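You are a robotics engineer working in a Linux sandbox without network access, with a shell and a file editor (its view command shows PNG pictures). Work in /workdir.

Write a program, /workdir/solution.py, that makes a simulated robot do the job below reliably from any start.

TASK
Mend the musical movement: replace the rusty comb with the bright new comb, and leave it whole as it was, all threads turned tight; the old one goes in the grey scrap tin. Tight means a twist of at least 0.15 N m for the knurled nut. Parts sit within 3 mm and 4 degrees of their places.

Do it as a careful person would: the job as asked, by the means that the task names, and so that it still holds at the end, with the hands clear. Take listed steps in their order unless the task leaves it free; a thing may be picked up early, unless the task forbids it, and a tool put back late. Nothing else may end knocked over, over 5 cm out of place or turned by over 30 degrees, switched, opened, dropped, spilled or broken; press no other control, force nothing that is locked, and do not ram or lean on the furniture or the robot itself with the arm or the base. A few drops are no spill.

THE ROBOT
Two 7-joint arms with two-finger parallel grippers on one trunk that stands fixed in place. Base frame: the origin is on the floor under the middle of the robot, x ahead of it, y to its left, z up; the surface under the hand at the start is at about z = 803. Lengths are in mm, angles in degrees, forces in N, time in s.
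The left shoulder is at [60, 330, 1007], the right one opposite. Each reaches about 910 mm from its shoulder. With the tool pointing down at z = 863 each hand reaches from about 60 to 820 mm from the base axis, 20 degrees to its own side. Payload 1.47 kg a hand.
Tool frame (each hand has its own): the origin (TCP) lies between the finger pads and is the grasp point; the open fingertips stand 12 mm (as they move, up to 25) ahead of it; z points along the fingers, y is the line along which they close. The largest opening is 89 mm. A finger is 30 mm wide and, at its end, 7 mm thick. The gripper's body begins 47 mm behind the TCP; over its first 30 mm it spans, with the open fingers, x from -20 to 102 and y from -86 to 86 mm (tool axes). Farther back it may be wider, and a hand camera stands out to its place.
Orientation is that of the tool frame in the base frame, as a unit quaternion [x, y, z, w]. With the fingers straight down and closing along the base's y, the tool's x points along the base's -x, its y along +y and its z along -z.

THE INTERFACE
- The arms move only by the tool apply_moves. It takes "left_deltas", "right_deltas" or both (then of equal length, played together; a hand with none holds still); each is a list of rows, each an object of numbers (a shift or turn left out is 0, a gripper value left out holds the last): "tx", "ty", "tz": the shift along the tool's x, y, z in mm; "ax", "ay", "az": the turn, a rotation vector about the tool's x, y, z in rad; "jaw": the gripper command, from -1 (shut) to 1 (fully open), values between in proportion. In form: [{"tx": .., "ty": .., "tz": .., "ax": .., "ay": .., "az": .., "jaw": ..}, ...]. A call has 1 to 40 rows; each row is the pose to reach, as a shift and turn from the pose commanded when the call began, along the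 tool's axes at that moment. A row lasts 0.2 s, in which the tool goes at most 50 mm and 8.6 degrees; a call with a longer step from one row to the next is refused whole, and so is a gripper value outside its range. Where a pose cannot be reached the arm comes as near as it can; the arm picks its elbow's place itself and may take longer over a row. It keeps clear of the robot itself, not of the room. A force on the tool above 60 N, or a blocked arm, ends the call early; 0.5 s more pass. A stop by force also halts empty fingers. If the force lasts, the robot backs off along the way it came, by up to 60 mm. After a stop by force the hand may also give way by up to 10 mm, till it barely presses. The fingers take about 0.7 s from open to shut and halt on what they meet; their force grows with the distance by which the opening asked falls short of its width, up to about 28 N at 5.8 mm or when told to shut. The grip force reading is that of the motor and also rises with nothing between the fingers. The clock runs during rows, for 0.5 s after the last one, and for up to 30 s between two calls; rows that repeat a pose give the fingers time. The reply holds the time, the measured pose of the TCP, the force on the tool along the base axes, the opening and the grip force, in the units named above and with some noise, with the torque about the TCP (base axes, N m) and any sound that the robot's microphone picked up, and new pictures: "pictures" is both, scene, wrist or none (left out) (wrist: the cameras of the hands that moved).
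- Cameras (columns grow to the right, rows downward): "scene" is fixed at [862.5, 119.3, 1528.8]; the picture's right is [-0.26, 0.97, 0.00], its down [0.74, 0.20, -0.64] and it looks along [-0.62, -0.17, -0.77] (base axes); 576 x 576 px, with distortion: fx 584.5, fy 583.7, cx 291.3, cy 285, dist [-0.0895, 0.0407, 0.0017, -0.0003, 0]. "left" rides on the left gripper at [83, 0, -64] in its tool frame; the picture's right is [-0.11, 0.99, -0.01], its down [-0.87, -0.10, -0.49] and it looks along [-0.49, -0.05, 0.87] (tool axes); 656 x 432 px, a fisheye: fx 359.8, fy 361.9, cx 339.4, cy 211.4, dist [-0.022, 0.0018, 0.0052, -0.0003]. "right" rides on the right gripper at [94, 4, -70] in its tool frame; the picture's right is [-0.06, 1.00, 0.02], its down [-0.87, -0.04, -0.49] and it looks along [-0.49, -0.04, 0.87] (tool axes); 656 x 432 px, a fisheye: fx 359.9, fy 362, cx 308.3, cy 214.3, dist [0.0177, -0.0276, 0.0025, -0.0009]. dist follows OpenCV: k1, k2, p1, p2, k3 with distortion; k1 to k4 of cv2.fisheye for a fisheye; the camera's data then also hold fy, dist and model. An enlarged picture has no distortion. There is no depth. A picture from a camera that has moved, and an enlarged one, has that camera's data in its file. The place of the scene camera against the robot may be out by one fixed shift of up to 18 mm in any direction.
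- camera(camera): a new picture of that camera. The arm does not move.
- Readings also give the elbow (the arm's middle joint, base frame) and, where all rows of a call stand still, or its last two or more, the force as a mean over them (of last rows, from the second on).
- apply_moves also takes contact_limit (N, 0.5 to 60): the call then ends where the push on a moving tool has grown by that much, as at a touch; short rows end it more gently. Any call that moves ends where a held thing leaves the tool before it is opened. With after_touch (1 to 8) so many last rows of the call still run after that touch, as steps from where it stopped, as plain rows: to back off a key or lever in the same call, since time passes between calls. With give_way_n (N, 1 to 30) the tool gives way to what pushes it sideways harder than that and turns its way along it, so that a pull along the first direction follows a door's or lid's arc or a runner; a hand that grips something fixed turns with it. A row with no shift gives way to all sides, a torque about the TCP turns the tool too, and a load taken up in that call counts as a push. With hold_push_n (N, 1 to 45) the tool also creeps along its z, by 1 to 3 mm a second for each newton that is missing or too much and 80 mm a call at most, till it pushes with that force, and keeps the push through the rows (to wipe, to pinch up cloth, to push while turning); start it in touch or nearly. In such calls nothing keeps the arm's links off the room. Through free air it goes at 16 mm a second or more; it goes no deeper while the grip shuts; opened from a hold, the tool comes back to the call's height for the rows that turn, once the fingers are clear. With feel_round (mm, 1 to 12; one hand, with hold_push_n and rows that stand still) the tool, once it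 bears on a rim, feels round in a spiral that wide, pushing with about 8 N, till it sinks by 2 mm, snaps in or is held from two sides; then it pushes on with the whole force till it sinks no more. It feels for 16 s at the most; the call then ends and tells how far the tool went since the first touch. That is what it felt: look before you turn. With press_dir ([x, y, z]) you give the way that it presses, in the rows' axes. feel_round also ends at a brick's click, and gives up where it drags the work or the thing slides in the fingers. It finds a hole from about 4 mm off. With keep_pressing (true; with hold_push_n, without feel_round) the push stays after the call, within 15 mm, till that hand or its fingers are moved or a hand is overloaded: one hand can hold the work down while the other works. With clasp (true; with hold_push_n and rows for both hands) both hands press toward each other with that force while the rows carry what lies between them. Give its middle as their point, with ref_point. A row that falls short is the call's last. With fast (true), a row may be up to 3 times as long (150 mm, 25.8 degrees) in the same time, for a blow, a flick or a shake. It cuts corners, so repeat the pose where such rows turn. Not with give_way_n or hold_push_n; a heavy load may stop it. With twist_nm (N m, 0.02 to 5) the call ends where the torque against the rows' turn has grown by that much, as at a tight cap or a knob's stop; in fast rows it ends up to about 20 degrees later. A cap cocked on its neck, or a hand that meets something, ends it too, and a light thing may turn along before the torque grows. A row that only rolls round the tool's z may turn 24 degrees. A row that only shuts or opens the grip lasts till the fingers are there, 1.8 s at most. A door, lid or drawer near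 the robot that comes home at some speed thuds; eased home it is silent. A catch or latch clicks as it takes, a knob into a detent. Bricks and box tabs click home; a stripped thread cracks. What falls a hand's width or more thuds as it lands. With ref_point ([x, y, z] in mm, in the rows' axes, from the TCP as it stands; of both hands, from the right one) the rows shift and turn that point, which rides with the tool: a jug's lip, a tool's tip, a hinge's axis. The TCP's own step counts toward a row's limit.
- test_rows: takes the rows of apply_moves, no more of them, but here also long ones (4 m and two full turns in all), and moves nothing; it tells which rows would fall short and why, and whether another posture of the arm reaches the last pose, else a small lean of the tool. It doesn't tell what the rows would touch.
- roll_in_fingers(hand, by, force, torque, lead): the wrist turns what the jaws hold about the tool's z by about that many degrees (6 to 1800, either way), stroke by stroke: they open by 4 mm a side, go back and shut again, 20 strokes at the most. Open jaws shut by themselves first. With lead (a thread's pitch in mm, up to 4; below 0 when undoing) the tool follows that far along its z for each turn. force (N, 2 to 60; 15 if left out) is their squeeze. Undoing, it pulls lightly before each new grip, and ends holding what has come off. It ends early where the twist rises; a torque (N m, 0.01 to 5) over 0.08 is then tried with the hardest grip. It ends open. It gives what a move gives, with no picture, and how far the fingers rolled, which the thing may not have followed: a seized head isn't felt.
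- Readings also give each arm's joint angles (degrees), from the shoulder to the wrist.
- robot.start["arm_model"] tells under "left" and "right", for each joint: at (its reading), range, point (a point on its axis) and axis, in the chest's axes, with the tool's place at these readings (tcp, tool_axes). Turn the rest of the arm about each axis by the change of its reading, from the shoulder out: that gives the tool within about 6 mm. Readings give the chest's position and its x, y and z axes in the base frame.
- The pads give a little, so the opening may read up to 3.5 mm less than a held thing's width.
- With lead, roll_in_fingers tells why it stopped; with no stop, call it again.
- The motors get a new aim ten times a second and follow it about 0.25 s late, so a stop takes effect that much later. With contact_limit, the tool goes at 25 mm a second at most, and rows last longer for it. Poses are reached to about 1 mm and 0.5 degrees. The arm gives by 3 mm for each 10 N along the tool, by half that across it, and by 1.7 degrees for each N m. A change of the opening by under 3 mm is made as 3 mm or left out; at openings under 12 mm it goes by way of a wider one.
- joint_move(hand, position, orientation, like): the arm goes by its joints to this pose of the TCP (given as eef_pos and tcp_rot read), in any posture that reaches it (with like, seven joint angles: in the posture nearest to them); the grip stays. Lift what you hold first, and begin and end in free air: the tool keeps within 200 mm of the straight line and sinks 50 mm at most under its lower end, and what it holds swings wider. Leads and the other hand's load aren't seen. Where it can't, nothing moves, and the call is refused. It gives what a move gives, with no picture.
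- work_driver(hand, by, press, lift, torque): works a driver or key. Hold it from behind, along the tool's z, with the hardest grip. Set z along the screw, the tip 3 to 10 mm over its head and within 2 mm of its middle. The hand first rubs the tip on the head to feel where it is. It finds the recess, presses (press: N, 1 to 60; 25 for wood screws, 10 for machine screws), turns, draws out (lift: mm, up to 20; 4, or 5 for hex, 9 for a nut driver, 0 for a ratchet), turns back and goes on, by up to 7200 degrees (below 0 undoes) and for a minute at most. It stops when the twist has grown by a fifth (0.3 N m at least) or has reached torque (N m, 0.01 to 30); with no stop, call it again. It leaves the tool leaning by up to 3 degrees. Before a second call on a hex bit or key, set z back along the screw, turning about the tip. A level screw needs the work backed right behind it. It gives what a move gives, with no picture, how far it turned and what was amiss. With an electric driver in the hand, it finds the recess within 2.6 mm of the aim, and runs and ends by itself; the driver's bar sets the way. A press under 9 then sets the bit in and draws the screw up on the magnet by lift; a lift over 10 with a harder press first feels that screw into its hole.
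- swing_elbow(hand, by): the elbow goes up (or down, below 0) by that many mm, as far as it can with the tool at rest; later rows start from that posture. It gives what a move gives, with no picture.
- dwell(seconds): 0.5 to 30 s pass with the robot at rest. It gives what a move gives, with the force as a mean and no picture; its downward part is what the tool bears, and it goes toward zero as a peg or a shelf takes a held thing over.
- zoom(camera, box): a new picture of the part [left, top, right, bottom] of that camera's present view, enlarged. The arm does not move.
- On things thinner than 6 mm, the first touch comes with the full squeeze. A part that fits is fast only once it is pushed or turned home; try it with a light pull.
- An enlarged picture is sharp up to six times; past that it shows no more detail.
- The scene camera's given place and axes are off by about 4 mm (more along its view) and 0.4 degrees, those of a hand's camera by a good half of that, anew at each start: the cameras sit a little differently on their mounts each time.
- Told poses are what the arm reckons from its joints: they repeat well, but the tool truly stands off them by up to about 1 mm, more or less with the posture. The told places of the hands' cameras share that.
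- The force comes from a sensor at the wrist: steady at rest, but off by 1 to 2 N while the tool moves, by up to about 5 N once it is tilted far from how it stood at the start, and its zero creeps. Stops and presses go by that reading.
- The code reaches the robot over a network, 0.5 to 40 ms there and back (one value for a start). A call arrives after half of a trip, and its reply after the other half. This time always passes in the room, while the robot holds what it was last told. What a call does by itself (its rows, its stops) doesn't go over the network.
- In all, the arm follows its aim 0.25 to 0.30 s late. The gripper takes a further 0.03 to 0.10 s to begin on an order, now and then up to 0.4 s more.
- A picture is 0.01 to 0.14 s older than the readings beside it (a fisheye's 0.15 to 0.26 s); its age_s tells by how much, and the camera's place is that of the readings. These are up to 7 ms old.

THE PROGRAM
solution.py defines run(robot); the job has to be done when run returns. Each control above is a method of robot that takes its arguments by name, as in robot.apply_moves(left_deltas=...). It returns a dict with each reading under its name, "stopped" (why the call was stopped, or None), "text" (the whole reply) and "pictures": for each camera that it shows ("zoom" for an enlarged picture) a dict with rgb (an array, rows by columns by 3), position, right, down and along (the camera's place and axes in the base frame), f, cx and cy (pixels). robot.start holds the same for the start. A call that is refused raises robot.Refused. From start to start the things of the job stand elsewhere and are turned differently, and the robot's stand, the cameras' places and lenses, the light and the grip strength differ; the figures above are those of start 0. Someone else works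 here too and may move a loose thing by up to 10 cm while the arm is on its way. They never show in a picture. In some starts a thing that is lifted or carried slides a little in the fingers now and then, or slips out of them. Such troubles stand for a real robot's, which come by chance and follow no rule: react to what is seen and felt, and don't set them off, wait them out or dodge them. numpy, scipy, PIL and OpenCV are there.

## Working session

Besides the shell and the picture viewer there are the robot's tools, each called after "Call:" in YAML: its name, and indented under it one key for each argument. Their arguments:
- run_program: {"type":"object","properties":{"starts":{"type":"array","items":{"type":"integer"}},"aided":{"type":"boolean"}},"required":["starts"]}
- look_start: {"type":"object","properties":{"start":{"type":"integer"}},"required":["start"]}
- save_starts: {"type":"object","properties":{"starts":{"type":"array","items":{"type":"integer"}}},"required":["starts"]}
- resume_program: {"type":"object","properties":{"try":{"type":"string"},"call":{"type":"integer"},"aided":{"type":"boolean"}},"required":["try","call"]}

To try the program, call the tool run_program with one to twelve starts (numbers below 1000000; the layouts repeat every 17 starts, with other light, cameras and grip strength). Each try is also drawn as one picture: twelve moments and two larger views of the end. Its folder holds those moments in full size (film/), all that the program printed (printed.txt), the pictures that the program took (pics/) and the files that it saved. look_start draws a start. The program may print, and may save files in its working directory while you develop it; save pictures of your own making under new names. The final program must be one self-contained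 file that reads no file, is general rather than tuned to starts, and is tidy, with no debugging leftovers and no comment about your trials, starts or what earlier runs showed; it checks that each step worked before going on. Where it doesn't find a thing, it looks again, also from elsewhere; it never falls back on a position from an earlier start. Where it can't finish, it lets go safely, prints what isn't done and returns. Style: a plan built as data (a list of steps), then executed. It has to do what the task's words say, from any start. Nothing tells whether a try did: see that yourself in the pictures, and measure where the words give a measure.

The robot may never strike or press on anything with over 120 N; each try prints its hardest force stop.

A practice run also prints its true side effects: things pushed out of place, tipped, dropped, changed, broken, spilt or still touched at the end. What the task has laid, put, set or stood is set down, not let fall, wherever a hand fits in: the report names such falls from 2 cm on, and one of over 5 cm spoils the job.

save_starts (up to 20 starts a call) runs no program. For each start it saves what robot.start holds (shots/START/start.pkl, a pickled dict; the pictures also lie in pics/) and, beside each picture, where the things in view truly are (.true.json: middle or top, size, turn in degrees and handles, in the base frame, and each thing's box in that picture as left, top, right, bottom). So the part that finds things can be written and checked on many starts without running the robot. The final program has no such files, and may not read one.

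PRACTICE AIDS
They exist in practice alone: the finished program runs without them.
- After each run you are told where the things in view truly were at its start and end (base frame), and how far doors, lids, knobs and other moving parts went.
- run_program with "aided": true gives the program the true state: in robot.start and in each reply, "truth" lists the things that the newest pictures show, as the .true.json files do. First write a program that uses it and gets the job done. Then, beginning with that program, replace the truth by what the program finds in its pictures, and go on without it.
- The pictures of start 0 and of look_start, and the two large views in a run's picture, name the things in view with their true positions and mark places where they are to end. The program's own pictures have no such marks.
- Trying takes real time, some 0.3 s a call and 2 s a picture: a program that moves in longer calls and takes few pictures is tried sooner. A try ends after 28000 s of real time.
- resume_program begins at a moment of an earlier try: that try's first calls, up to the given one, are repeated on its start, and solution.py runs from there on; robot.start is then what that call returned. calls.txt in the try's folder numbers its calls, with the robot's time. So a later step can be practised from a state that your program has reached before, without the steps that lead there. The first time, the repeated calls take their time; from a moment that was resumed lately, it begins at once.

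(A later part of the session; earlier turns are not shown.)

View /workdir/runs/044_start225/film.png

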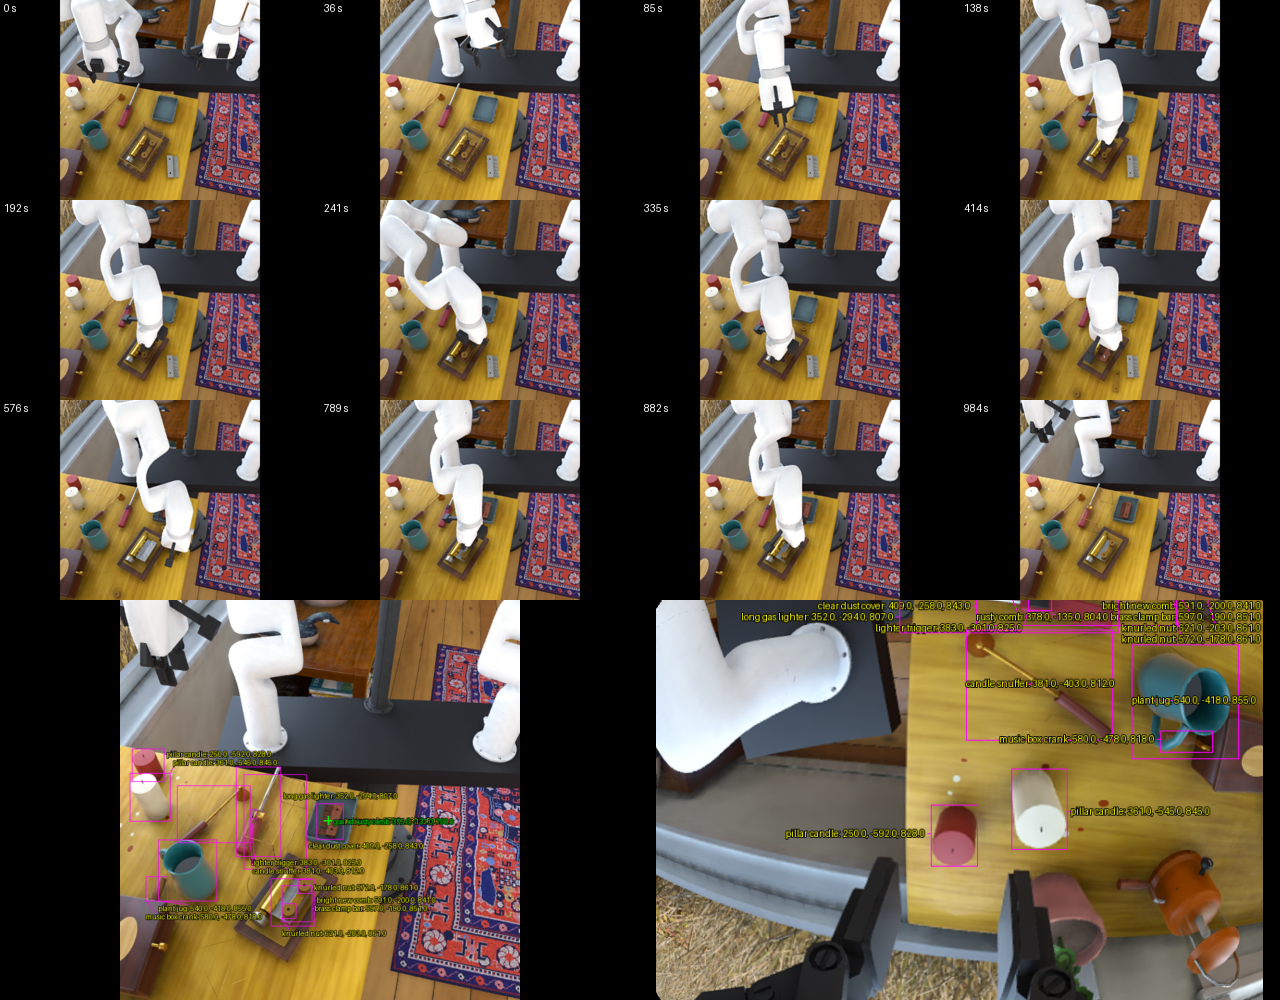

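```bash
cd /workdir/dev; cat parts/35_arm*; 
```

```text
# --------------------------------------------------------------------- arms

ROUGH_TABLE_HEIGHT = 803.0
FULL_OPENING = 89.0
WRIST_BEHIND, WRIST_ASIDE = 247.0, 76.0     # from the TCP to the middle of the wrist
UPPER_ARM, FOREARM, FOREARM_KINK = 298.0, 351.0, 13.0
LEAST_STRETCH, EASY_STRETCH, FULL_STRETCH = 200.0, 630.0, 640.0     # from the shoulder to that middle
FULL_ROLL = 160.0
READY_JOINTS = [30, 20, 0, 90, 0, 70, 0]    # elbow up, all joints far from their limits
RESTING_JOINTS = [10, -45, 0, 118, 0, 100, -90]
WIDEST_ZOOM = 216                           # pixels to each side
ROW_KEYS = ("tx", "ty", "tz", "ax", "ay", "az")
FINGER_EDGES = np.concatenate([edge * [1, side, 1] for side in (-1, 1) for edge in (
    segment([14.6, 52.6, 9.6], [14.6, 52.6, -2.4], 0.7), segment([14.6, 47.5, 11.2], [14.6, 50.5, 11.2], 0.5),
    segment([9.6, 44.4, 10.3], [-10.4, 44.4, 10.3], 1), segment([-14.0, 44.4, 5.6], [-14.0, 44.4, -14.4], 1.5))])


def hand_boxes(opening):
    """The room that fingers, camera and wrist take, in the tool frame."""
    pad, tip = opening / 2, tips_ahead(opening)
    return [box(-x, x, side * (pad + inner), side * (pad + outer), back, tip - front) for side in (-1, 1)
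            for x, inner, outer, back, front in ((15, 0, 8, tip - 38, 0), (8.5, 0, 14.3, tip - 45, 11),
                                                 (16, -3, 19, -60, 40), (18, -8, 42, -77, 51))
            ] + [box(-22, 24, -60, 60, -80, -44), box(-62, 45, -64, 64, -250, -77), box(58, 118, -32, 32, -130, -44)]


@lru_cache(maxsize=64)
def hand_points(opening, pitch=13, back=-135):
    points = np.concatenate([lattice(limits, pitch) for limits in hand_boxes(opening) if limits[1, 2] > back])
    return points[points[:, 2] > back]


def tips_ahead(opening):
    """How far the fingertips stand ahead of the TCP."""
    return np.interp(opening, [0, 15, 22, 32, 50, 70, 89], [24.5, 25.0, 25.0, 24.5, 22.4, 18.3, 12.0])


class Arm:
    """One arm with its camera, moved by poses in the base frame."""

    def __init__(self, robot, side):
        self.robot, self.side = robot, side
        self.shoulder = np.add(robot.start["chest position"], robot.start["arm_model"][side]["point"][0])
        self.outward = np.sign(self.shoulder[1])
        self.note(robot.start)
        self.aim, self.grip, self.held, self.resting = self.pose, None, None, False
        self.lens = View(robot.start["pictures"][side])
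        self.lens.pose = self.pose.inverse() @ self.lens.pose
        self.lens_error, self.idle = np.zeros(3), robot.start
        self.fell_short, self.bumped, self.unreached = False, False, []

    def note(self, reply):
        self.reply = reply
        self.pose = Pose(self.reading("eef_pos"), Rotation.from_quat(self.reading("tcp_rot")).as_matrix())
        self.opening = self.reading("opening")

    def reading(self, name):
        return self.reply[f"{self.side}_{name}"]

    @property
    def load(self):
        """The downward force that has come on since the fingers were shut."""
        return self.idle[f"{self.side}_contact_force"][2] - self.reading("contact_force")[2]

    @property
    def twist(self):
        return self.reading("moment")[2] - self.idle[f"{self.side}_moment"][2]

    def bearing(self, p):
        return heading(np.subtract(p[:2], self.shoulder[:2]))

    def stretch(self, pose):
        """The least distance from shoulder to wrist that this tool pose needs."""
        axis = pose.R[:, 2]
        to_wrist = pose.p - WRIST_BEHIND * axis - self.shoulder
        return np.hypot(to_wrist @ axis, np.linalg.norm(np.cross(to_wrist, axis), axis=-1) - WRIST_ASIDE)

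    def bend(self, pose):
        """Roughly the angle between forearm and tool, with the elbow up; a straight wrist cannot steer."""
        to_wrist, stretch = pose.p - WRIST_BEHIND * pose.R[:, 2] - self.shoulder, self.stretch(pose)
        at_wrist = np.arccos(np.clip((stretch ** 2 + FOREARM ** 2 - UPPER_ARM ** 2) / (2 * FOREARM * stretch), -1, 1))
        dip = at_wrist + np.radians(FOREARM_KINK) - np.arcsin(np.clip(to_wrist[..., 2] / stretch, -1, 1))
        along = np.cos(dip) * (unit(to_wrist * [1, 1, 0]) @ pose.R[:, 2]) - np.sin(dip) * pose.R[2, 2]
        return np.degrees(np.arccos(np.clip(along, -1, 1)))

    def wrist_points(self, pose):
        """The underside of the wrist at a tool pose."""
        axis = pose.R[:, 2]
        behind = pose.p - WRIST_BEHIND * axis
        aside = unit(np.cross(axis, np.cross(self.shoulder - behind, axis)))
        return behind + WRIST_ASIDE * aside + lattice(box(-55, 55, -55, 55, -50, -50), 22)

    def tangled(self):
        """Whether the arm has wound itself toward the limits of its joints."""
        return self.fell_short or max(np.abs(self.reading("joint angles"))[[0, 2, 4]]) > 125

    def drawn_in(self, pose, limit=EASY_STRETCH):
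        """The pose, shifted level in line with the shoulder until it is within reach."""
        inward = unit((self.shoulder - pose.p) * [1, 1, 0])
        for _ in range(8):
            stretch = self.stretch(pose)
            pose = pose.shifted(inward * (stretch - np.clip(stretch, LEAST_STRETCH - 10, limit)))
        return pose

    def coordinates(self, pose):
        """Position, roll of the wrist from the middle of its range, and tilt of a tool pose."""
        yaw, tilt = pose.spin()
        return np.r_[pose.p, wrap(yaw - self.bearing(pose.p)), tilt]

    def pose_at(self, c):
        tilt = Rotation.from_rotvec([c[4], c[5], 0], degrees=True).as_matrix()
        return Pose(c[:3], tilt @ downward(c[:3], c[3] + self.bearing(c)).R)

    def roll(self, pose):
        return self.coordinates(pose)[3]

    def line(self, start, goal, step):
        """Poses, one to a row, on a way that keeps the wrist within its range."""
        a, b = self.coordinates(start), self.coordinates(goal)
        poses = [self.pose_at(a + (b - a) * t) for t in np.linspace(0, 1, 7)]
        fastest = 6 * max(u.angle_to(v) for u, v in zip(poses, poses[1:]))
        count = int(np.ceil(max(start.distance_to(goal) / step, fastest / 7.5, 1)))
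        return [self.pose_at(a + (b - a) * k / count) for k in range(1, count + 1)]

    def screwing(self, degrees, pace, pitch):
        """Poses that roll the tool, counterclockwise from above, and follow a thread."""
        angles = np.linspace(0, degrees, int(np.ceil(max(abs(degrees) / pace, 1))) + 1)[1:]
        return [self.aim @ level([0, 0, -pitch * angle / 360], -angle) for angle in angles]

    def facing(self, point, distance, roll=0, lean=30):
        """The tool pose in which the camera looks at a point; straight down, unless told otherwise."""
        tool = downward([0, 0, 0], self.bearing(point) + roll, lean)
        return tool.shifted(point - tool(self.lens.pose.p + turn("y", -30) @ UP * distance))

    def play(self, poses, opening=None, **options):
        """Runs through the poses; tells why the move was stopped, or None."""
        for begin in range(0, len(poses), 40):
            chunk, rows, turned = poses[begin:begin + 40], [], np.zeros(3)
            for pose in chunk:
                step = self.aim.inverse() @ pose
                short = Rotation.from_matrix(step.R).as_rotvec()
                turned = short - 2 * np.pi * unit(short) if np.linalg.norm(short - turned) > np.pi else short
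                rows.append(dict(zip(ROW_KEYS, np.round(np.r_[step.p, turned], 5).tolist())))
            if opening is not None:
                rows[0]["jaw"] = float(np.clip(2 * opening / FULL_OPENING - 1, -1, 1))
            self.note(self.robot.apply_moves(**{f"{self.side}_deltas": rows}, **options))
            stopped, goal = self.reply["stopped"], chunk[-1]
            if not stopped and (self.pose.distance_to(goal) > 8 or self.pose.angle_to(goal) > 4):
                stopped, self.fell_short = "it fell short", True
                self.unreached.append(poses[-1])
            unturned = self.aim.angle_to(goal) < 0.05 and self.pose.angle_to(goal) < 0.8
            self.aim = Pose(self.pose.p, goal.R if unturned else self.pose.R) if stopped else goal
            self.check_grip()
            if stopped:
                return stopped
        return None

    def check_grip(self):
        if self.held and self.opening < 0.4 * self.grip.width:
            thing, self.held = self.held, None
            thing.rest_at(thing.pose)
            thing.lost = True
            raise Trouble(f"the {thing.name} slipped out of the fingers")

    def follow(self, poses, **options):
        stopped = self.play(poses, **options)
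        if stopped and "force" in stopped:
            self.bumped = True
            self.unreached.append(poses[-1])
        if stopped:
            raise Trouble(f"the {self.side} arm was stopped: {stopped}")

    def move(self, goal, step=35.0, **options):
        self.follow(self.line(self.aim, goal, step) + [goal] * 2, **options)

    def swing_to(self, goal, joints):
        """Goes to a pose by its joints, into the posture nearest to the given one."""
        self.note(self.robot.joint_move(hand=self.side, position=goal.p.tolist(), like=joints,
                                        orientation=Rotation.from_matrix(goal.R).as_quat().tolist()))
        self.aim, self.fell_short = self.pose if self.reply["stopped"] else goal, False
        self.check_grip()

    def rest(self):
        """Takes the hand up and out of the way."""
        if self.resting:
            return
        raised = self.drawn_in(self.aim.at_height(max(self.aim.p[2], ROUGH_TABLE_HEIGHT + 190)))
        aside = self.pose_at([300, 420 * self.outward, ROUGH_TABLE_HEIGHT + 350, -100 * self.outward, 0, 0])
        self.play(self.line(self.aim, raised, 35) + [raised] * 2)
        if self.tangled() or self.play(self.line(self.aim, aside, 35) + [aside] * 2):
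            self.swing_to(aside, RESTING_JOINTS)
        self.resting = True

    def get_ready(self):
        """Brings a resting or tangled arm over the table, into the posture that it works in."""
        if self.tangled():
            self.rest()
        if self.resting:
            self.resting, bearing = False, -self.outward * READY_JOINTS[0]
            ahead = downward(level(self.shoulder, bearing)([540, 0, 0]), bearing)
            self.swing_to(ahead.at_height(ROUGH_TABLE_HEIGHT + 215), READY_JOINTS)

    def feel(self, shift, limit, step=2.0):
        """Shifts the tool until it meets something; tells whether it did."""
        return self.feel_along([self.aim.shifted(shift)], limit, step)

    def feel_along(self, corners, limit, step=2.0):
        poses = [pose for a, b in zip([self.aim, *corners], corners) for pose in self.line(a, b, step)]
        return bool(self.play(poses, contact_limit=limit))

    def bear_on(self, depth, limit=3):
        """Goes down until it meets something and rests lightly on that; tells whether it did."""
        met = self.feel(-UP * depth, limit)
        if met:
            self.follow([self.aim.shifted(-UP * 2)] * 2)
        return met

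    def set_jaws(self, opening):
        self.play([self.aim], opening)

    def settle(self, goal, tolerance=0.45):
        """Trims the pose until the fingertips stand where they should."""
        if self.pose.angle_to(goal) > 0.8:
            self.aim = self.pose
            self.move(goal)
        tips = [0, 0, 20]
        for _ in range(6):
            error = goal(tips) - self.pose(tips)
            size = np.linalg.norm(error * [1, 1, 0.4])
            if size < tolerance:
                break
            self.follow([self.aim.shifted(error * (1 - 0.25 / size))] * 2)
        self.aim = Pose(goal.p, self.aim.R)

    def view_of(self, picture):
        hand = [(self.pose, limits + [[-1], [1]]) for limits in hand_boxes(self.opening)]
        return View(picture, self.pose.R @ self.lens_error, hand)

    def look(self, points=None):
        """A picture of the hand's camera, enlarged around these points."""
        if points is None:
            return self.view_of(self.robot.camera(camera=self.side)["pictures"][self.side])
        pixels, middle = (self.lens.project(self.pose.inverse()(p))[0] for p in (points, points.mean(0)))
        middle = np.clip(middle, WIDEST_ZOOM, self.lens.size - WIDEST_ZOOM)
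        low = np.clip(pixels.min(0) - 8, middle - WIDEST_ZOOM, middle + WIDEST_ZOOM - 110)
        high = np.clip(pixels.max(0) + 8, low + 110, middle + WIDEST_ZOOM)
        frame = np.r_[low, high].round().astype(int).tolist()
        return self.view_of(self.robot.zoom(camera=self.side, box=frame)["pictures"]["zoom"])

    def calibrate(self, views, poses):
        """Finds where the camera truly sits from where it sees the open fingers."""
        whole, trials = [View(view.picture) for view in views], []
        for guess in grid([-2, 2], [-1.5, 1.5], [-4, 0, 4]):
            shift, share = fit_edges(lambda d: [(v, pose(FINGER_EDGES - guess - d)) for v, pose in zip(whole, poses)],
                                     [3, 3, 3], (4, 2.5, 1.5, 0.8, 0.6))
            trials.append((share, guess + shift))
        share, self.lens_error = max(trials, key=first)
        if share < 0.55:
            raise Trouble(f"the {self.side} camera does not show its fingers clearly")
        return [View(view.picture, pose.R @ self.lens_error, view.hand) for view, pose in zip(views, poses)]
```

```bash
cd /workdir/dev; cat parts/80_mender* parts/90_plan*
```

```text
# ----------------------------------------------------------------- the work

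SURVEY_ROUNDS = (((440, 100), (750, 100), (720, 320), (470, 320)),
                 ((330, 40), (600, 20), (620, 480), (330, 480)))
PITCH, STROKE, ENTRY = 0.8, 264.0, 14.0
TIGHT, SURELY_TIGHT = 0.165, 0.21     # N m, with a margin for the noise of the reading
HEAVIEST_PART = 5.5                   # N, well under the weight of the whole movement
FEELING_ROUND = ((0, 0), (-1, 0), (1, 0), (0, 1.2), (0, -1.2), (-2.2, 0), (2.2, 0),
                 (1.5, 1.5), (-1.5, -1.5), (1.5, -1.5), (-1.5, 1.5))
NUT_BIAS = -0.6                       # along the tool's x: a nut finds its stud best from that side


class Mender:
    """The skills that the steps of the plan call on."""

    def __init__(self, robot):
        self.arms = [Arm(robot, side) for side in ("left", "right")]
        self.bench = Bench()

    # Moving about

    def use(self, arm):
        for other in self.arms:
            if other is not arm:
                other.rest()
        arm.get_ready()

    def nearest_arm(self, point):
        return min(self.arms, key=lambda arm: (not arm.held, np.linalg.norm(point - arm.shoulder)))

    def travel(self, arm, goal):
        """Brings the hand and its load to a pose, or as near above it as the things there allow."""
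        self.use(arm)
        table, relief = self.bench.table, self.bench.relief(12)
        load = [arm.held.local(lattice(arm.held.limits, 13))] if arm.held else []
        points = np.concatenate([hand_points(arm.opening), *load])
        way = [arm.aim] + arm.line(arm.aim, goal, 22)
        gaps = [table.clearance(relief, np.concatenate([pose(points), arm.wrist_points(pose)])) for pose in way]
        needs = np.array([pose.p[2] + max(0, 12 - gap) for pose, gap in zip(way, gaps)])
        arch = np.minimum(np.maximum.accumulate(needs), np.maximum.accumulate(needs[::-1])[::-1])
        way = [pose.at_height(z) for pose, z in zip(way, ndimage.maximum_filter1d(arch, 3))]
        way = [arm.aim] + [arm.drawn_in(pose, FULL_STRETCH + 3) for pose in
                           (way[0], *way, way[-1], *[goal.at_height(needs[-1])] * 3)]
        caution = {"contact_limit": 15} if arm.bumped else {}
        arm.follow([pose for a, b in zip(way, way[1:]) for pose in arm.line(a, b, 30)], **caution)

    def rise(self, arm):
        self.use(arm)
        self.travel(arm, arm.aim)

    # Looking

    def overlook(self, arm, point, radius):
        """A view from higher up of the table around a point."""
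        point = np.array([point[0], point[1], self.bench.table.z])
        pose = Pose(point + UP * 190, arm.aim.R) if arm.held else arm.facing(point, 300)
        self.travel(arm, arm.drawn_in(pose))
        return arm.look(point + grid([-radius, radius], [-radius, radius], [20]))

    def look_round(self, part, point, radius):
        """Looks from three sides for a part near a point; tells whether it is there."""
        table, arm, views = self.bench.table, self.nearest_arm(point), []
        point, span = np.array([point[0], point[1], table.z]), radius + 0.7 * part.limits[1, 0]
        for roll, lean in ((0, 30), (-90, 0), (90, 0)):
            self.travel(arm, arm.drawn_in(arm.facing(point + UP * 25, 280 if part.shape is COVER else 220, roll, lean)))
            arm.set_jaws(FULL_OPENING)
            views.append(arm.look(point + grid([-span, span], [-span, span], [0, 60])))
        self.bench.look_closer(views, self.bench.movement, LYING)
        return self.bench.recognise_tumbled(views, part, point, radius)

    def stations(self, point):
        """Points on the table around a point, the nearest first."""
        table = self.bench.table
        points = point + sorted(grid(range(-300, 301, 150), range(-300, 301, 150), [0]), key=np.linalg.norm)[:21]
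        far = np.min([np.linalg.norm((points - arm.shoulder)[:, :2], axis=1) for arm in self.arms], 0)
        return points[(table.at(table.inland, points) > -70) & (far < 950) & (points[:, 0] > 200)]

    def search_level(self, thing, stations):
        """Looks for a thing that stands on the table; tells whether it is found."""
        bench, yaw = self.bench, thing.pose.yaw
        for point in stations:
            view = self.overlook(self.nearest_arm(point), point, 110 + 0.6 * thing.limits[1, 0])
            if bench.recognise(view, thing, [level([*point[:2], bench.table.z], yaw)], 125,
                               60 if thing is bench.movement else 180):
                return True
        return False

    def search(self, thing):
        """Looks for a thing that is not where it was, in widening steps."""
        stations, is_part = self.stations(thing.middle), thing.name in self.bench.parts
        if not thing.lost and self.search_level(thing, stations[:1] if is_part else stations):
            return
        last_seen = thing.pose, thing.carrier
        for point in stations if is_part else []:
            thing.lost = not (self.look_round(thing, point, 100) and self.look_round(thing, thing.middle, 28))
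            if not thing.lost:
                return
            thing.rest_at(*last_seen)
        raise Trouble(f"the {thing.name} is not to be seen")

    def find_if_lost(self, thing):
        if thing.lost and thing.carrier not in self.arms:
            self.search(thing)

    def locate(self, arm, thing):
        """Looks at a thing from where the hand is; tells whether it is seen there, else searches for it."""
        bench = self.bench
        base = thing.carrier or thing
        view = arm.look(base.surroundings(18))
        if not bench.recognise(view, base):
            self.search(base)
        elif base is thing:
            return not bench.is_overturned(view, thing)
        elif bench.recognise_seated(view, thing):
            return True
        else:
            thing.lost = True
            self.search(thing)
        return False

    def survey(self):
        bench, comb, views = self.bench, self.bench.parts["new comb"], []
        for stations in SURVEY_ROUNDS:
            for arm in self.arms:
                self.use(arm)
                arm.set_jaws(FULL_OPENING)
                shots = []
                for x, y in stations:
                    arm.move(arm.drawn_in(arm.facing([x, y * arm.outward, ROUGH_TABLE_HEIGHT], 430)))
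                    shots.append((arm.look(), arm.pose))
                views += arm.calibrate(*zip(*shots))
            if all(bench.discover(views, thing, ROUGH_TABLE_HEIGHT) for thing in (bench.tin, comb)):
                z = 0.3 * bench.triangulate(views, bench.tin) + 0.7 * bench.triangulate(views, comb)
                if bench.discover(views, bench.movement, z):
                    bench.table = Table(views, z, (bench.movement, bench.tin, comb))
                    return bench.lay_table_at(z)
        raise Trouble("the movement, the new comb and the tin are not all to be seen")

    def touch_table(self):
        bench, probe = self.bench, Thing("fingertip", NUT)
        choice = Room(bench, probe).choose(self.arms, usual_grips(probe)[:1], bench.free_spots(probe))
        if not choice:
            raise Trouble("no bare table is within reach")
        arm, grip, spot = choice
        arm.set_jaws(15)
        self.travel(arm, (spot @ grip.tool).shifted(UP * 18))
        if not arm.bear_on(arm.pose.p[2] - tips_ahead(15) - bench.table.z + 12):
            bench.table.shun(spot.p, 70)
            raise Trouble("the table is not where it seemed to be")
        bench.lay_table_at(arm.pose.p[2] - tips_ahead(arm.opening))

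    def measure_movement(self):
        movement = self.bench.movement
        for offset in ([0, 0, 0], [-40, 0, 0], [0, 40, 0]):
            view = self.overlook(self.nearest_arm(movement.pose.p), movement.pose.p + offset, 125)
            if self.bench.measure_movement(view):
                return
        raise Trouble("the movement is not seen clearly")

    # Taking and putting

    def hover(self, arm, thing, grip):
        """Brings open fingers over a thing."""
        self.use(arm)
        arm.set_jaws(grip.opening)
        tool = thing.pose @ grip.tool
        self.travel(arm, tool.shifted(way_out(tool) * ENTRY))

    def still_there(self, arm, thing):
        expected = thing.pose
        return self.locate(arm, thing) and expected.distance_to(thing.pose) < 8

    def line_up(self, arm, tool, tolerance):
        above = tool.at_height(arm.aim.p[2])
        arm.move(above)
        arm.settle(above, tolerance)

    def reach_down(self, arm, thing, grip):
        """Lowers the fingers to their place at a thing, which counts as missed until they hold it; gives that pose."""
        tool, arm.grip = thing.pose @ grip.tool, grip
        entry = tool.shifted(way_out(tool) * ENTRY)
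        self.bench.misses.append(tool)
        self.line_up(arm, entry, 0.45 if thing.lost else 1.0)
        trim = arm.aim.p[2] - arm.pose.p[2]
        if arm.feel_along([entry.shifted(UP * trim), tool.shifted(UP * trim)], 4):
            if arm.pose.p[2] > tool.p[2] + 2.5:
                raise Trouble(f"the fingers met something on their way to the {thing.name}")
            tool = tool.at_height(max(tool.p[2], arm.pose.p[2] + 0.6))
        arm.settle(tool, 0.6)
        return tool

    def close_on(self, arm, thing, grip):
        """Lowers the fingers around a thing and shuts them; gives the tool's pose."""
        tool = self.reach_down(arm, thing, grip)
        self.shut_on(arm, thing)
        self.bench.misses.pop()
        return tool

    def shut_on(self, arm, thing):
        arm.idle = arm.reply
        arm.set_jaws(0)
        if not max(1.5, arm.grip.width - 3.5) < arm.opening < arm.grip.width + 2.5:
            raise Trouble(f"the fingers did not close on the {thing.name}")

    def lift(self, arm, thing):
        """Draws a gripped thing gently up until it is clear of its neighbours; lets it be if more hangs on it."""
        table, pose, carrier = self.bench.table, thing.pose, thing.carrier
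        thing.rest_at(pose, arm)
        arm.held = thing
        if not thing.lost:
            self.bench.look_closer([arm.look(thing.surroundings(14))], thing, JUST_GRIPPED)
        relief = self.bench.relief(2, strangers=False)
        for _ in range(6):
            caught = arm.feel(UP * max(1, 5 - table.clearance(relief, thing.pose(lattice(thing.limits, 4)))), 7, 3)
            if not caught and arm.load < HEAVIEST_PART:
                return
        arm.feel(UP * (pose.p[2] - thing.pose.p[2] - 3), min(30, max(3, arm.load + 2)))
        self.bench.misses.append(pose @ arm.grip.tool)
        self.let_go(arm, pose, carrier)
        raise Trouble(f"the {thing.name} does not come free")

    def plan_pick(self, thing, goals):
        """The arm and the usual grip with which a thing can go straight to one of the goals, or None."""
        self.find_if_lost(thing)
        room = Room(self.bench, thing)
        grips = room.usual_grips()
        return room.choose(self.arms, grips, goals(thing)) if grips else None

    def retrieve(self, thing, goals, either_way=False):
        """Picks a thing up however it lies, and sets it down at a goal, as nearly upright as can be.

        Where the fingers have no room around it, they push it into the open instead.
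        """
        room = Room(self.bench, thing)
        way = room.way_up()
        choice = room.any_grip(self.arms, way, goals(thing), either_way, 1.0)
        push = None if choice else room.any_push(self.arms)
        if push:
            return self.push(thing, *push)
        choice = choice or room.any_grip(self.arms, way, goals(thing), either_way, 2.5)
        thing.lost = True
        if not choice:
            raise Trouble(f"the {thing.name} lies where the fingers cannot take it")
        arm, grip = choice
        steps = [thing.pose.inverse() @ pose @ grip.tool for pose in way]
        self.hover(arm, thing, grip)
        if not self.bench.look_closer([arm.look(thing.surroundings(14))], thing, SEEN_AGAIN):
            self.bench.misses.append(thing.pose @ grip.tool)
            return
        self.close_on(arm, thing, grip)
        for step in steps:
            arm.feel_along([thing.pose @ step], 8)
        thing.rest_at(arm.pose @ grip.tool.inverse())
        self.lift(arm, thing)
        self.set_down(arm, goals, either_way)

    def push(self, thing, arm, grip, stroke):
        """Pushes a thing along with shut fingers, and looks what has moved."""
        thing.lost = True
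        self.hover(arm, thing, grip)
        self.reach_down(arm, thing, grip)
        arm.feel(stroke, 4)
        arm.feel(-2 * unit(stroke), 4)
        self.release(arm)
        self.search(self.bench.movement)
        self.search(thing)

    def take(self, thing, goals):
        """Picks a thing up for these goals; it goes by way of a free spot where its usual grip cannot do."""
        for _ in range(8):
            if thing.carrier in self.arms:
                arm = thing.carrier
                if not thing.lost and Room(self.bench, thing).choose([arm], [present_grip(arm)], goals(thing)):
                    return arm
                self.set_down(arm, self.halfway)
            choice = self.plan_pick(thing, goals) or self.plan_pick(thing, self.halfway)
            if not choice:
                self.retrieve(thing, self.halfway)
                continue
            arm, grip, _ = choice
            self.hover(arm, thing, grip)
            if self.still_there(arm, thing):
                self.close_on(arm, thing, grip)
                self.lift(arm, thing)
        raise Trouble(f"the {thing.name} cannot be brought to its place")

    def halfway(self, thing):
        """Free spots that cost the less, the better both arms reach them."""
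        return [(R, points, costs + 5 * np.maximum(
            0, np.max([np.linalg.norm((points - arm.shoulder)[:, :2], axis=1) for arm in self.arms], 0) - 660))
            for R, points, costs in self.bench.free_spots(thing)]

    def carry_over(self, arm, goals):
        """Brings a held thing over the best of the goals, and gives that one."""
        choice = Room(self.bench, arm.held).choose([arm], [present_grip(arm)], goals)
        if not choice:
            raise Trouble(f"no place for the {arm.held.name} is within reach")
        _, grip, goal = choice
        self.travel(arm, goal @ grip.tool)
        return goal

    def carry_over_seat(self, arm):
        """Brings a held part over its seat, with its grip and the movement seen afresh; gives the seat."""
        bench, part, movement, just_found = self.bench, arm.held, self.bench.movement, False
        for _ in range(5):
            seat, expected = self.carry_over(arm, bench.seats(part)), movement.pose
            if not bench.recognise_held(arm.look(part.surroundings(14)), part):
                part.lost = True
                raise Trouble(f"the {part.name} is not seen clearly between the fingers")
            if not (bench.recognise(arm.look(movement.surroundings(14)), movement) or just_found):
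                self.search(movement)
                just_found = True
            elif expected.distance_to(movement.pose) < 10:
                return movement.pose @ expected.inverse() @ seat
        raise Trouble("the movement is not seen under the hand")

    def lower(self, arm, goal, tolerance=1.5):
        """Lowers the held thing until it bears on something; gives its height over the goal."""
        thing = arm.held
        self.line_up(arm, goal @ thing.local.inverse(), tolerance)
        under_hand = arm.pose(hand_points(arm.opening))[:, 2].min() - self.bench.table.z
        met = arm.bear_on(max(thing.pose.p[2] - goal.p[2], under_hand * thing.lost) + 5)
        return thing.pose.p[2] - goal.p[2] if met else -np.inf

    def release(self, arm):
        """Opens the fingers and draws them away."""
        arm.set_jaws(arm.grip.opening)
        arm.grip = None
        if way_out(arm.aim)[2] < 0.99:
            arm.feel(way_out(arm.aim) * 2 * ENTRY, 8, 4)
        self.rise(arm)

    def let_go(self, arm, pose, carrier=None):
        thing, arm.held = arm.held, None
        thing.rest_at(pose, carrier)
        self.release(arm)

    def set_down(self, arm, goals, either_way=False):
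        """Sets a held thing down at one of the goals and looks how it lies."""
        thing = arm.held
        turns = attitudes(thing, present_grip(arm), either_way) if thing.lost else [(0, np.eye(3))]
        for _ in range(4):
            goal = self.carry_over(arm, tipped(goals(thing), thing, turns))
            height = self.lower(arm, goal)
            if -np.inf < height < (24 if thing.lost else 14):
                if thing.lost:
                    self.let_go(arm, goal)
                    return self.search(thing)
                self.let_go(arm, level([*goal.p[:2], thing.corners(goal)[:, 2].min()], goal.yaw))
                return self.locate(arm, thing)
            self.bench.table.shun(goal.p, 30 if height > 0 else 70 + thing.limits[1, 1])
        raise Trouble(f"no firm place is found for the {thing.name}")

    # Turning the nuts

    def over_nut(self, nut, roll):
        """The arm for a nut on its stud, and the tool's pose that grips it."""
        arm = self.nearest_arm(nut.pose.p)
        return arm, downward(nut.pose.p + UP * (NUT.grip[0] + tips_ahead(nut.width)), arm.bearing(nut.pose.p) + roll)

    def grip_nut(self, nut, roll):
        for _ in range(5):
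            arm, tool = self.over_nut(nut, roll)
            if arm.stretch(tool.shifted(UP * 25)) > FULL_STRETCH + 3:
                raise Trouble(f"the {nut.name} is out of reach")
            grip = Grip(nut.pose.inverse() @ tool, nut.width, NUT.grip[2])
            self.hover(arm, nut, grip)
            if self.still_there(arm, nut):
                return arm, self.close_on(arm, nut, grip)
        raise Trouble(f"the {nut.name} is not seen under the fingers")

    def regrip(self, arm, nut, tool):
        arm.set_jaws(nut.width + 9)
        back = arm.screwing(arm.roll(tool) - arm.roll(arm.aim), 23.5, 0)
        arm.follow(back + arm.line(back[-1], tool, 5))
        arm.settle(tool, 0.7)
        self.shut_on(arm, nut)

    def draw_nearer(self):
        """Slides the movement by its nearer nut until both studs are within easy reach."""
        bench = self.bench
        for _ in range(4):
            reaches = []
            for nut in (part for part in bench.carried_by(bench.movement) if part.shape is NUT):
                arm, tool = self.over_nut(nut, 0)
                reaches.append((arm.stretch(tool.shifted(UP * 30)), arm, nut))
            stretch, far_arm, far_nut = max(reaches, key=first)
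            if stretch < FULL_STRETCH - 4:
                return
            arm, _ = self.grip_nut(min(reaches, key=first)[2], 0)
            arm.feel(unit((far_arm.shoulder - far_nut.pose.p) * [1, 1, 0]) * min(25, stretch - EASY_STRETCH + 8), 20)
            self.release(arm)
            self.locate(arm, bench.movement)
        raise Trouble("the movement cannot be brought within reach")

    def unscrew(self, name):
        nut = self.bench.parts[name]
        if nut.carrier is not self.bench.movement:
            return
        self.draw_nearer()
        arm, tool = self.grip_nut(nut, -STROKE / 2)
        arm.move(arm.aim.shifted(-UP * 3))        # pressed down, the movement does not turn along
        arm.follow(arm.screwing(48, 6, PITCH))
        arm.move(arm.aim.shifted(UP * 3))
        for _ in range(14):
            arm.follow(arm.screwing(STROKE / 2 - arm.roll(arm.aim), 23.5, PITCH), twist_nm=0.16)
            end = arm.aim
            if not arm.feel(UP * 4, 3, 0.6):
                nut.rest_at(nut.pose.at_height(arm.pose.p[2] - tips_ahead(nut.width) - NUT.grip[0]), nut.carrier)
                return self.lift(arm, nut)
            arm.move(end)
            tool = tool.at_height(end.p[2])
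            self.regrip(arm, nut, tool)
        raise Trouble(f"the {name} does not come off")

    def tighten(self, name):
        nut, movement = self.bench.parts[name], self.bench.movement
        arm, tool = self.grip_nut(nut, STROKE / 2)
        lowest, twist = tool.p[2] - nut.local.p[2] + nut.seat.p[2], None
        for _ in range(14):
            arm.move(arm.aim.shifted(-UP))
            seated = arm.play(arm.screwing(-STROKE / 2 - arm.roll(arm.aim), 12, PITCH), twist_nm=0.07)
            tool = tool.at_height(max(lowest, tool.p[2] - PITCH * STROKE / 360))
            self.regrip(arm, nut, tool)
            twist = self.pull_tight(arm) if seated else None
            if twist is not None:
                nut.rest_at(movement.pose @ nut.seat, movement)
                break
        self.release(arm)
        if twist is None or twist < TIGHT:
            raise Trouble(f"the {name} does not come tight")
        if self.locate(arm, nut) and nut.local.p[2] > nut.seat.p[2] + 2:
            raise Trouble(f"the {name} is fast but not down on the bar")

    def pull_tight(self, arm):
        """Turns a seated nut on in small steps, pressing the movement down so that it stays put.

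        It ends when the twist is high enough or has had time to get there; gives that twist,
        or None if the nut still runs freely.
        """
        twists, highest, firm_steps = [0.0] * 3, 0.0, 0
        arm.move(arm.aim.shifted(-UP * 5))
        for _ in range(40):
            arm.follow(arm.screwing(-2.5, 2.5, PITCH))
            twists.append(arm.twist)
            highest = max(highest, np.mean(twists[-4:]))
            firm_steps += highest > 0.12
            if highest >= SURELY_TIGHT or firm_steps > 9:
                break
        arm.move(arm.aim.shifted(UP * 5))
        return highest if firm_steps else None

    # Whole steps

    def parking(self, thing):
        """Free spots; a nut leaves the best one for the clamp bar, which needs more room."""
        bench, bar = self.bench, self.bench.parts["clamp bar"]
        spots, kept = bench.free_spots(thing), None
        if thing.shape is NUT and bar.carrier:
            kept = Room(bench, bar).choose(self.arms, usual_grips(bar), bench.free_spots(bar))
        return [(R, points, costs + 300 * (outside(points, kept[2], bar.limits) < 50))
                for R, points, costs in spots] if kept else spots

    def set_aside(self, name):
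        part = self.bench.parts[name]
        for _ in range(6):
            self.find_if_lost(part)
            if part.carrier:
                self.set_down(self.take(part, self.parking), self.parking)
            elif self.plan_pick(part, self.halfway):
                return
            else:
                self.retrieve(part, self.halfway)
        raise Trouble(f"the {name} does not come to stand on the table")

    def scrap(self, name):
        bench, comb = self.bench, self.bench.parts[name]
        for _ in range(5):
            at_hand = comb.carrier or self.plan_pick(comb, self.halfway)
            if comb.carrier not in self.arms:
                self.search(bench.tin)
                if bench.lies_in_tin(comb):
                    return
            if at_hand:
                arm = self.take(comb, bench.spots_in_tin)
                self.carry_over(arm, bench.spots_in_tin(comb))
                self.locate(arm, bench.tin)
                self.set_down(arm, bench.spots_in_tin)
            else:
                self.retrieve(comb, lambda thing: bench.spots_in_tin(thing) + [
                    (R, points, costs + 600) for R, points, costs in self.halfway(thing)], either_way=True)
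        raise Trouble(f"the {name} does not lie in the tin")

    def seat(self, arm):
        """Lowers a held part onto its seat, feeling round where it does not go down at once."""
        part, movement = arm.held, self.bench.movement
        home = {NUT: 7.0, COVER: 4.5}.get(part.shape, 4.0)
        for offset in np.add(FEELING_ROUND, [NUT_BIAS * (part.shape is NUT), 0]):
            seat = self.carry_over_seat(arm)
            height = self.lower(arm, seat.shifted(arm.aim.R @ [*offset, 0] * [1, 1, 0]), 0.45)
            stud_tops = movement.pose.p[2] + STUD_TOP * part.scale[2]
            if part.shape not in (NUT, COVER) and height > home and part.pose.p[2] < stud_tops - 5:
                arm.bear_on(height + 2, 7)        # it is on the studs and rubs
                height = part.pose.p[2] - seat.p[2]
            if -4 < height < home:
                return self.let_go(arm, movement.pose @ part.seat, movement)
            arm.feel(UP * max(4, stud_tops + 6 - part.pose.p[2]), 12, 3)
        raise Trouble(f"the {part.name} does not go down onto its seat")

    def fit(self, name):
        bench, part = self.bench, self.bench.parts[name]
        for _ in range(4):
            self.find_if_lost(part)
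            if part.carrier is bench.movement and part.sits_true():
                return
            arm = self.take(part, bench.seats)
            self.seat(arm)
            if not self.locate(arm, part):
                part.lost = True
        raise Trouble(f"the {name} does not sit true")

    def withdraw(self):
        for arm in self.arms:
            arm.rest()

    def recover(self):
        """Frees the hands after something went wrong; what is still held stays in hand."""
        for arm in self.arms:
            if arm.grip and not arm.held:
                self.release(arm)
            elif self.bench.table and not arm.resting:
                self.rise(arm)

    def empty_hands(self):
        for arm in self.arms:
            if arm.held:
                self.set_down(arm, self.bench.free_spots)

    def open_hands(self):
        """Lowers what is still held onto whatever is under it, and lets go."""
        for arm in self.arms:
            if arm.held:
                arm.bear_on(arm.pose.p[2] - self.bench.table.z)
                self.let_go(arm, arm.held.pose)
        self.recover()


# ----------------------------------------------------------------- the plan

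PLAN = [
    ("take the hands out of the way", Mender.withdraw),
    ("find the things on the table", Mender.survey),
    ("feel the height of the table", Mender.touch_table),
    ("measure the movement", Mender.measure_movement),
    ("take off the cover", Mender.set_aside, "cover"),
    ("undo the first nut", Mender.unscrew, "first nut"),
    ("set the first nut aside", Mender.set_aside, "first nut"),
    ("undo the second nut", Mender.unscrew, "second nut"),
    ("set the second nut aside", Mender.set_aside, "second nut"),
    ("take off the clamp bar", Mender.set_aside, "clamp bar"),
    ("put the rusty comb in the tin", Mender.scrap, "rusty comb"),
    ("fit the new comb", Mender.fit, "new comb"),
    ("put the clamp bar back", Mender.fit, "clamp bar"),
    ("put the second nut on its stud", Mender.fit, "second nut"),
    ("tighten the second nut", Mender.tighten, "second nut"),
    ("put the first nut on its stud", Mender.fit, "first nut"),
    ("tighten the first nut", Mender.tighten, "first nut"),
    ("put the cover back", Mender.fit, "cover"),
    ("take the hands away", Mender.withdraw),
]
GIVING_UP = [
    ("set down what is held", Mender.empty_hands),
    ("let go", Mender.open_hands),
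    ("take the hands away", Mender.withdraw),
]
ATTEMPTS = 7


def carry_out(robot, mender, title, skill, *arguments):
    """Tries one step a few times; tells whether it worked."""
    for attempt in range(ATTEMPTS):
        try:
            if attempt:
                mender.recover()
            skill(mender, *arguments)
            return True
        except (Trouble, robot.Refused, ValueError, cv2.error) as trouble:
            print(f"{title}: {trouble}")
    return False


def run(robot):
    mender = Mender(robot)
    for index, step in enumerate(PLAN):
        if not carry_out(robot, mender, *step):
            for last_step in GIVING_UP:
                carry_out(robot, mender, *last_step)
            print("Not done:", "; ".join(title for title, *_ in PLAN[index:]))
            return
    print("The movement is mended.")
```

```bash
cd /workdir; ls; ls runs | tail -20; R=$(ls -d runs/044_start225); ls $R; sed -n 480,540p $R/calls.txt | cut -c1-260; cat $R/printed.txt | cut -c1-250
```

```text
dev
pics
runs
shots
solution.py
start0
042_start206
042_start207
042_start209
042_start214
042_start215
042_start216
043_start220
043_start221
044_start222
044_start223
044_start224
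044_start225
044_start226
044_start227
044_start228
044_start229
044_start230
044_start231
044_start232
044_start233
calls.txt
film
film.png
pics
printed.txt
solution.py
480 918.9 s apply_moves
481 918.9 s zoom
482 920.1 s apply_moves
483 925.5 s apply_moves
484 925.5 s zoom
485 925.7 s zoom
486 928.9 s apply_moves
487 928.9 s zoom
488 935.2 s apply_moves
489 935.2 s zoom
490 939.2 s apply_moves
491 940.4 s apply_moves
492 941.5 s apply_moves
493 942.7 s apply_moves
494 943.8 s apply_moves
495 945.0 s apply_moves
496 946.1 s apply_moves
497 947.9 s apply_moves
498 949.0 s apply_moves
499 950.2 s apply_moves
500 951.4 s apply_moves
501 952.5 s apply_moves
502 953.7 s apply_moves
503 954.8 s apply_moves
504 963.4 s apply_moves
505 964.4 s apply_moves
506 965.3 s apply_moves
507 966.7 s apply_moves
508 968.0 s apply_moves
509 972.4 s joint_move
510 975.0 s joint_move
511 977.0 s apply_moves
512 978.9 s apply_moves
513 980.0 s apply_moves
514 983.6 s apply_moves
put the cover back: it found no way there; nothing moved
put the cover back: it found no way there; nothing moved
put the cover back: it found no way there; nothing moved
put the cover back: it found no way there; nothing moved
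put the cover back: it found no way there; nothing moved
put the cover back: it found no way there; nothing moved
put the cover back: it found no way there; nothing moved
set down what is held: it found no way there; nothing moved
set down what is held: it found no way there; nothing moved
set down what is held: it found no way there; nothing moved
set down what is held: it found no way there; nothing moved
set down what is held: it found no way there; nothing moved
set down what is held: it found no way there; nothing moved
set down what is held: it found no way there; nothing moved
Not done: put the cover back; take the hands away
```

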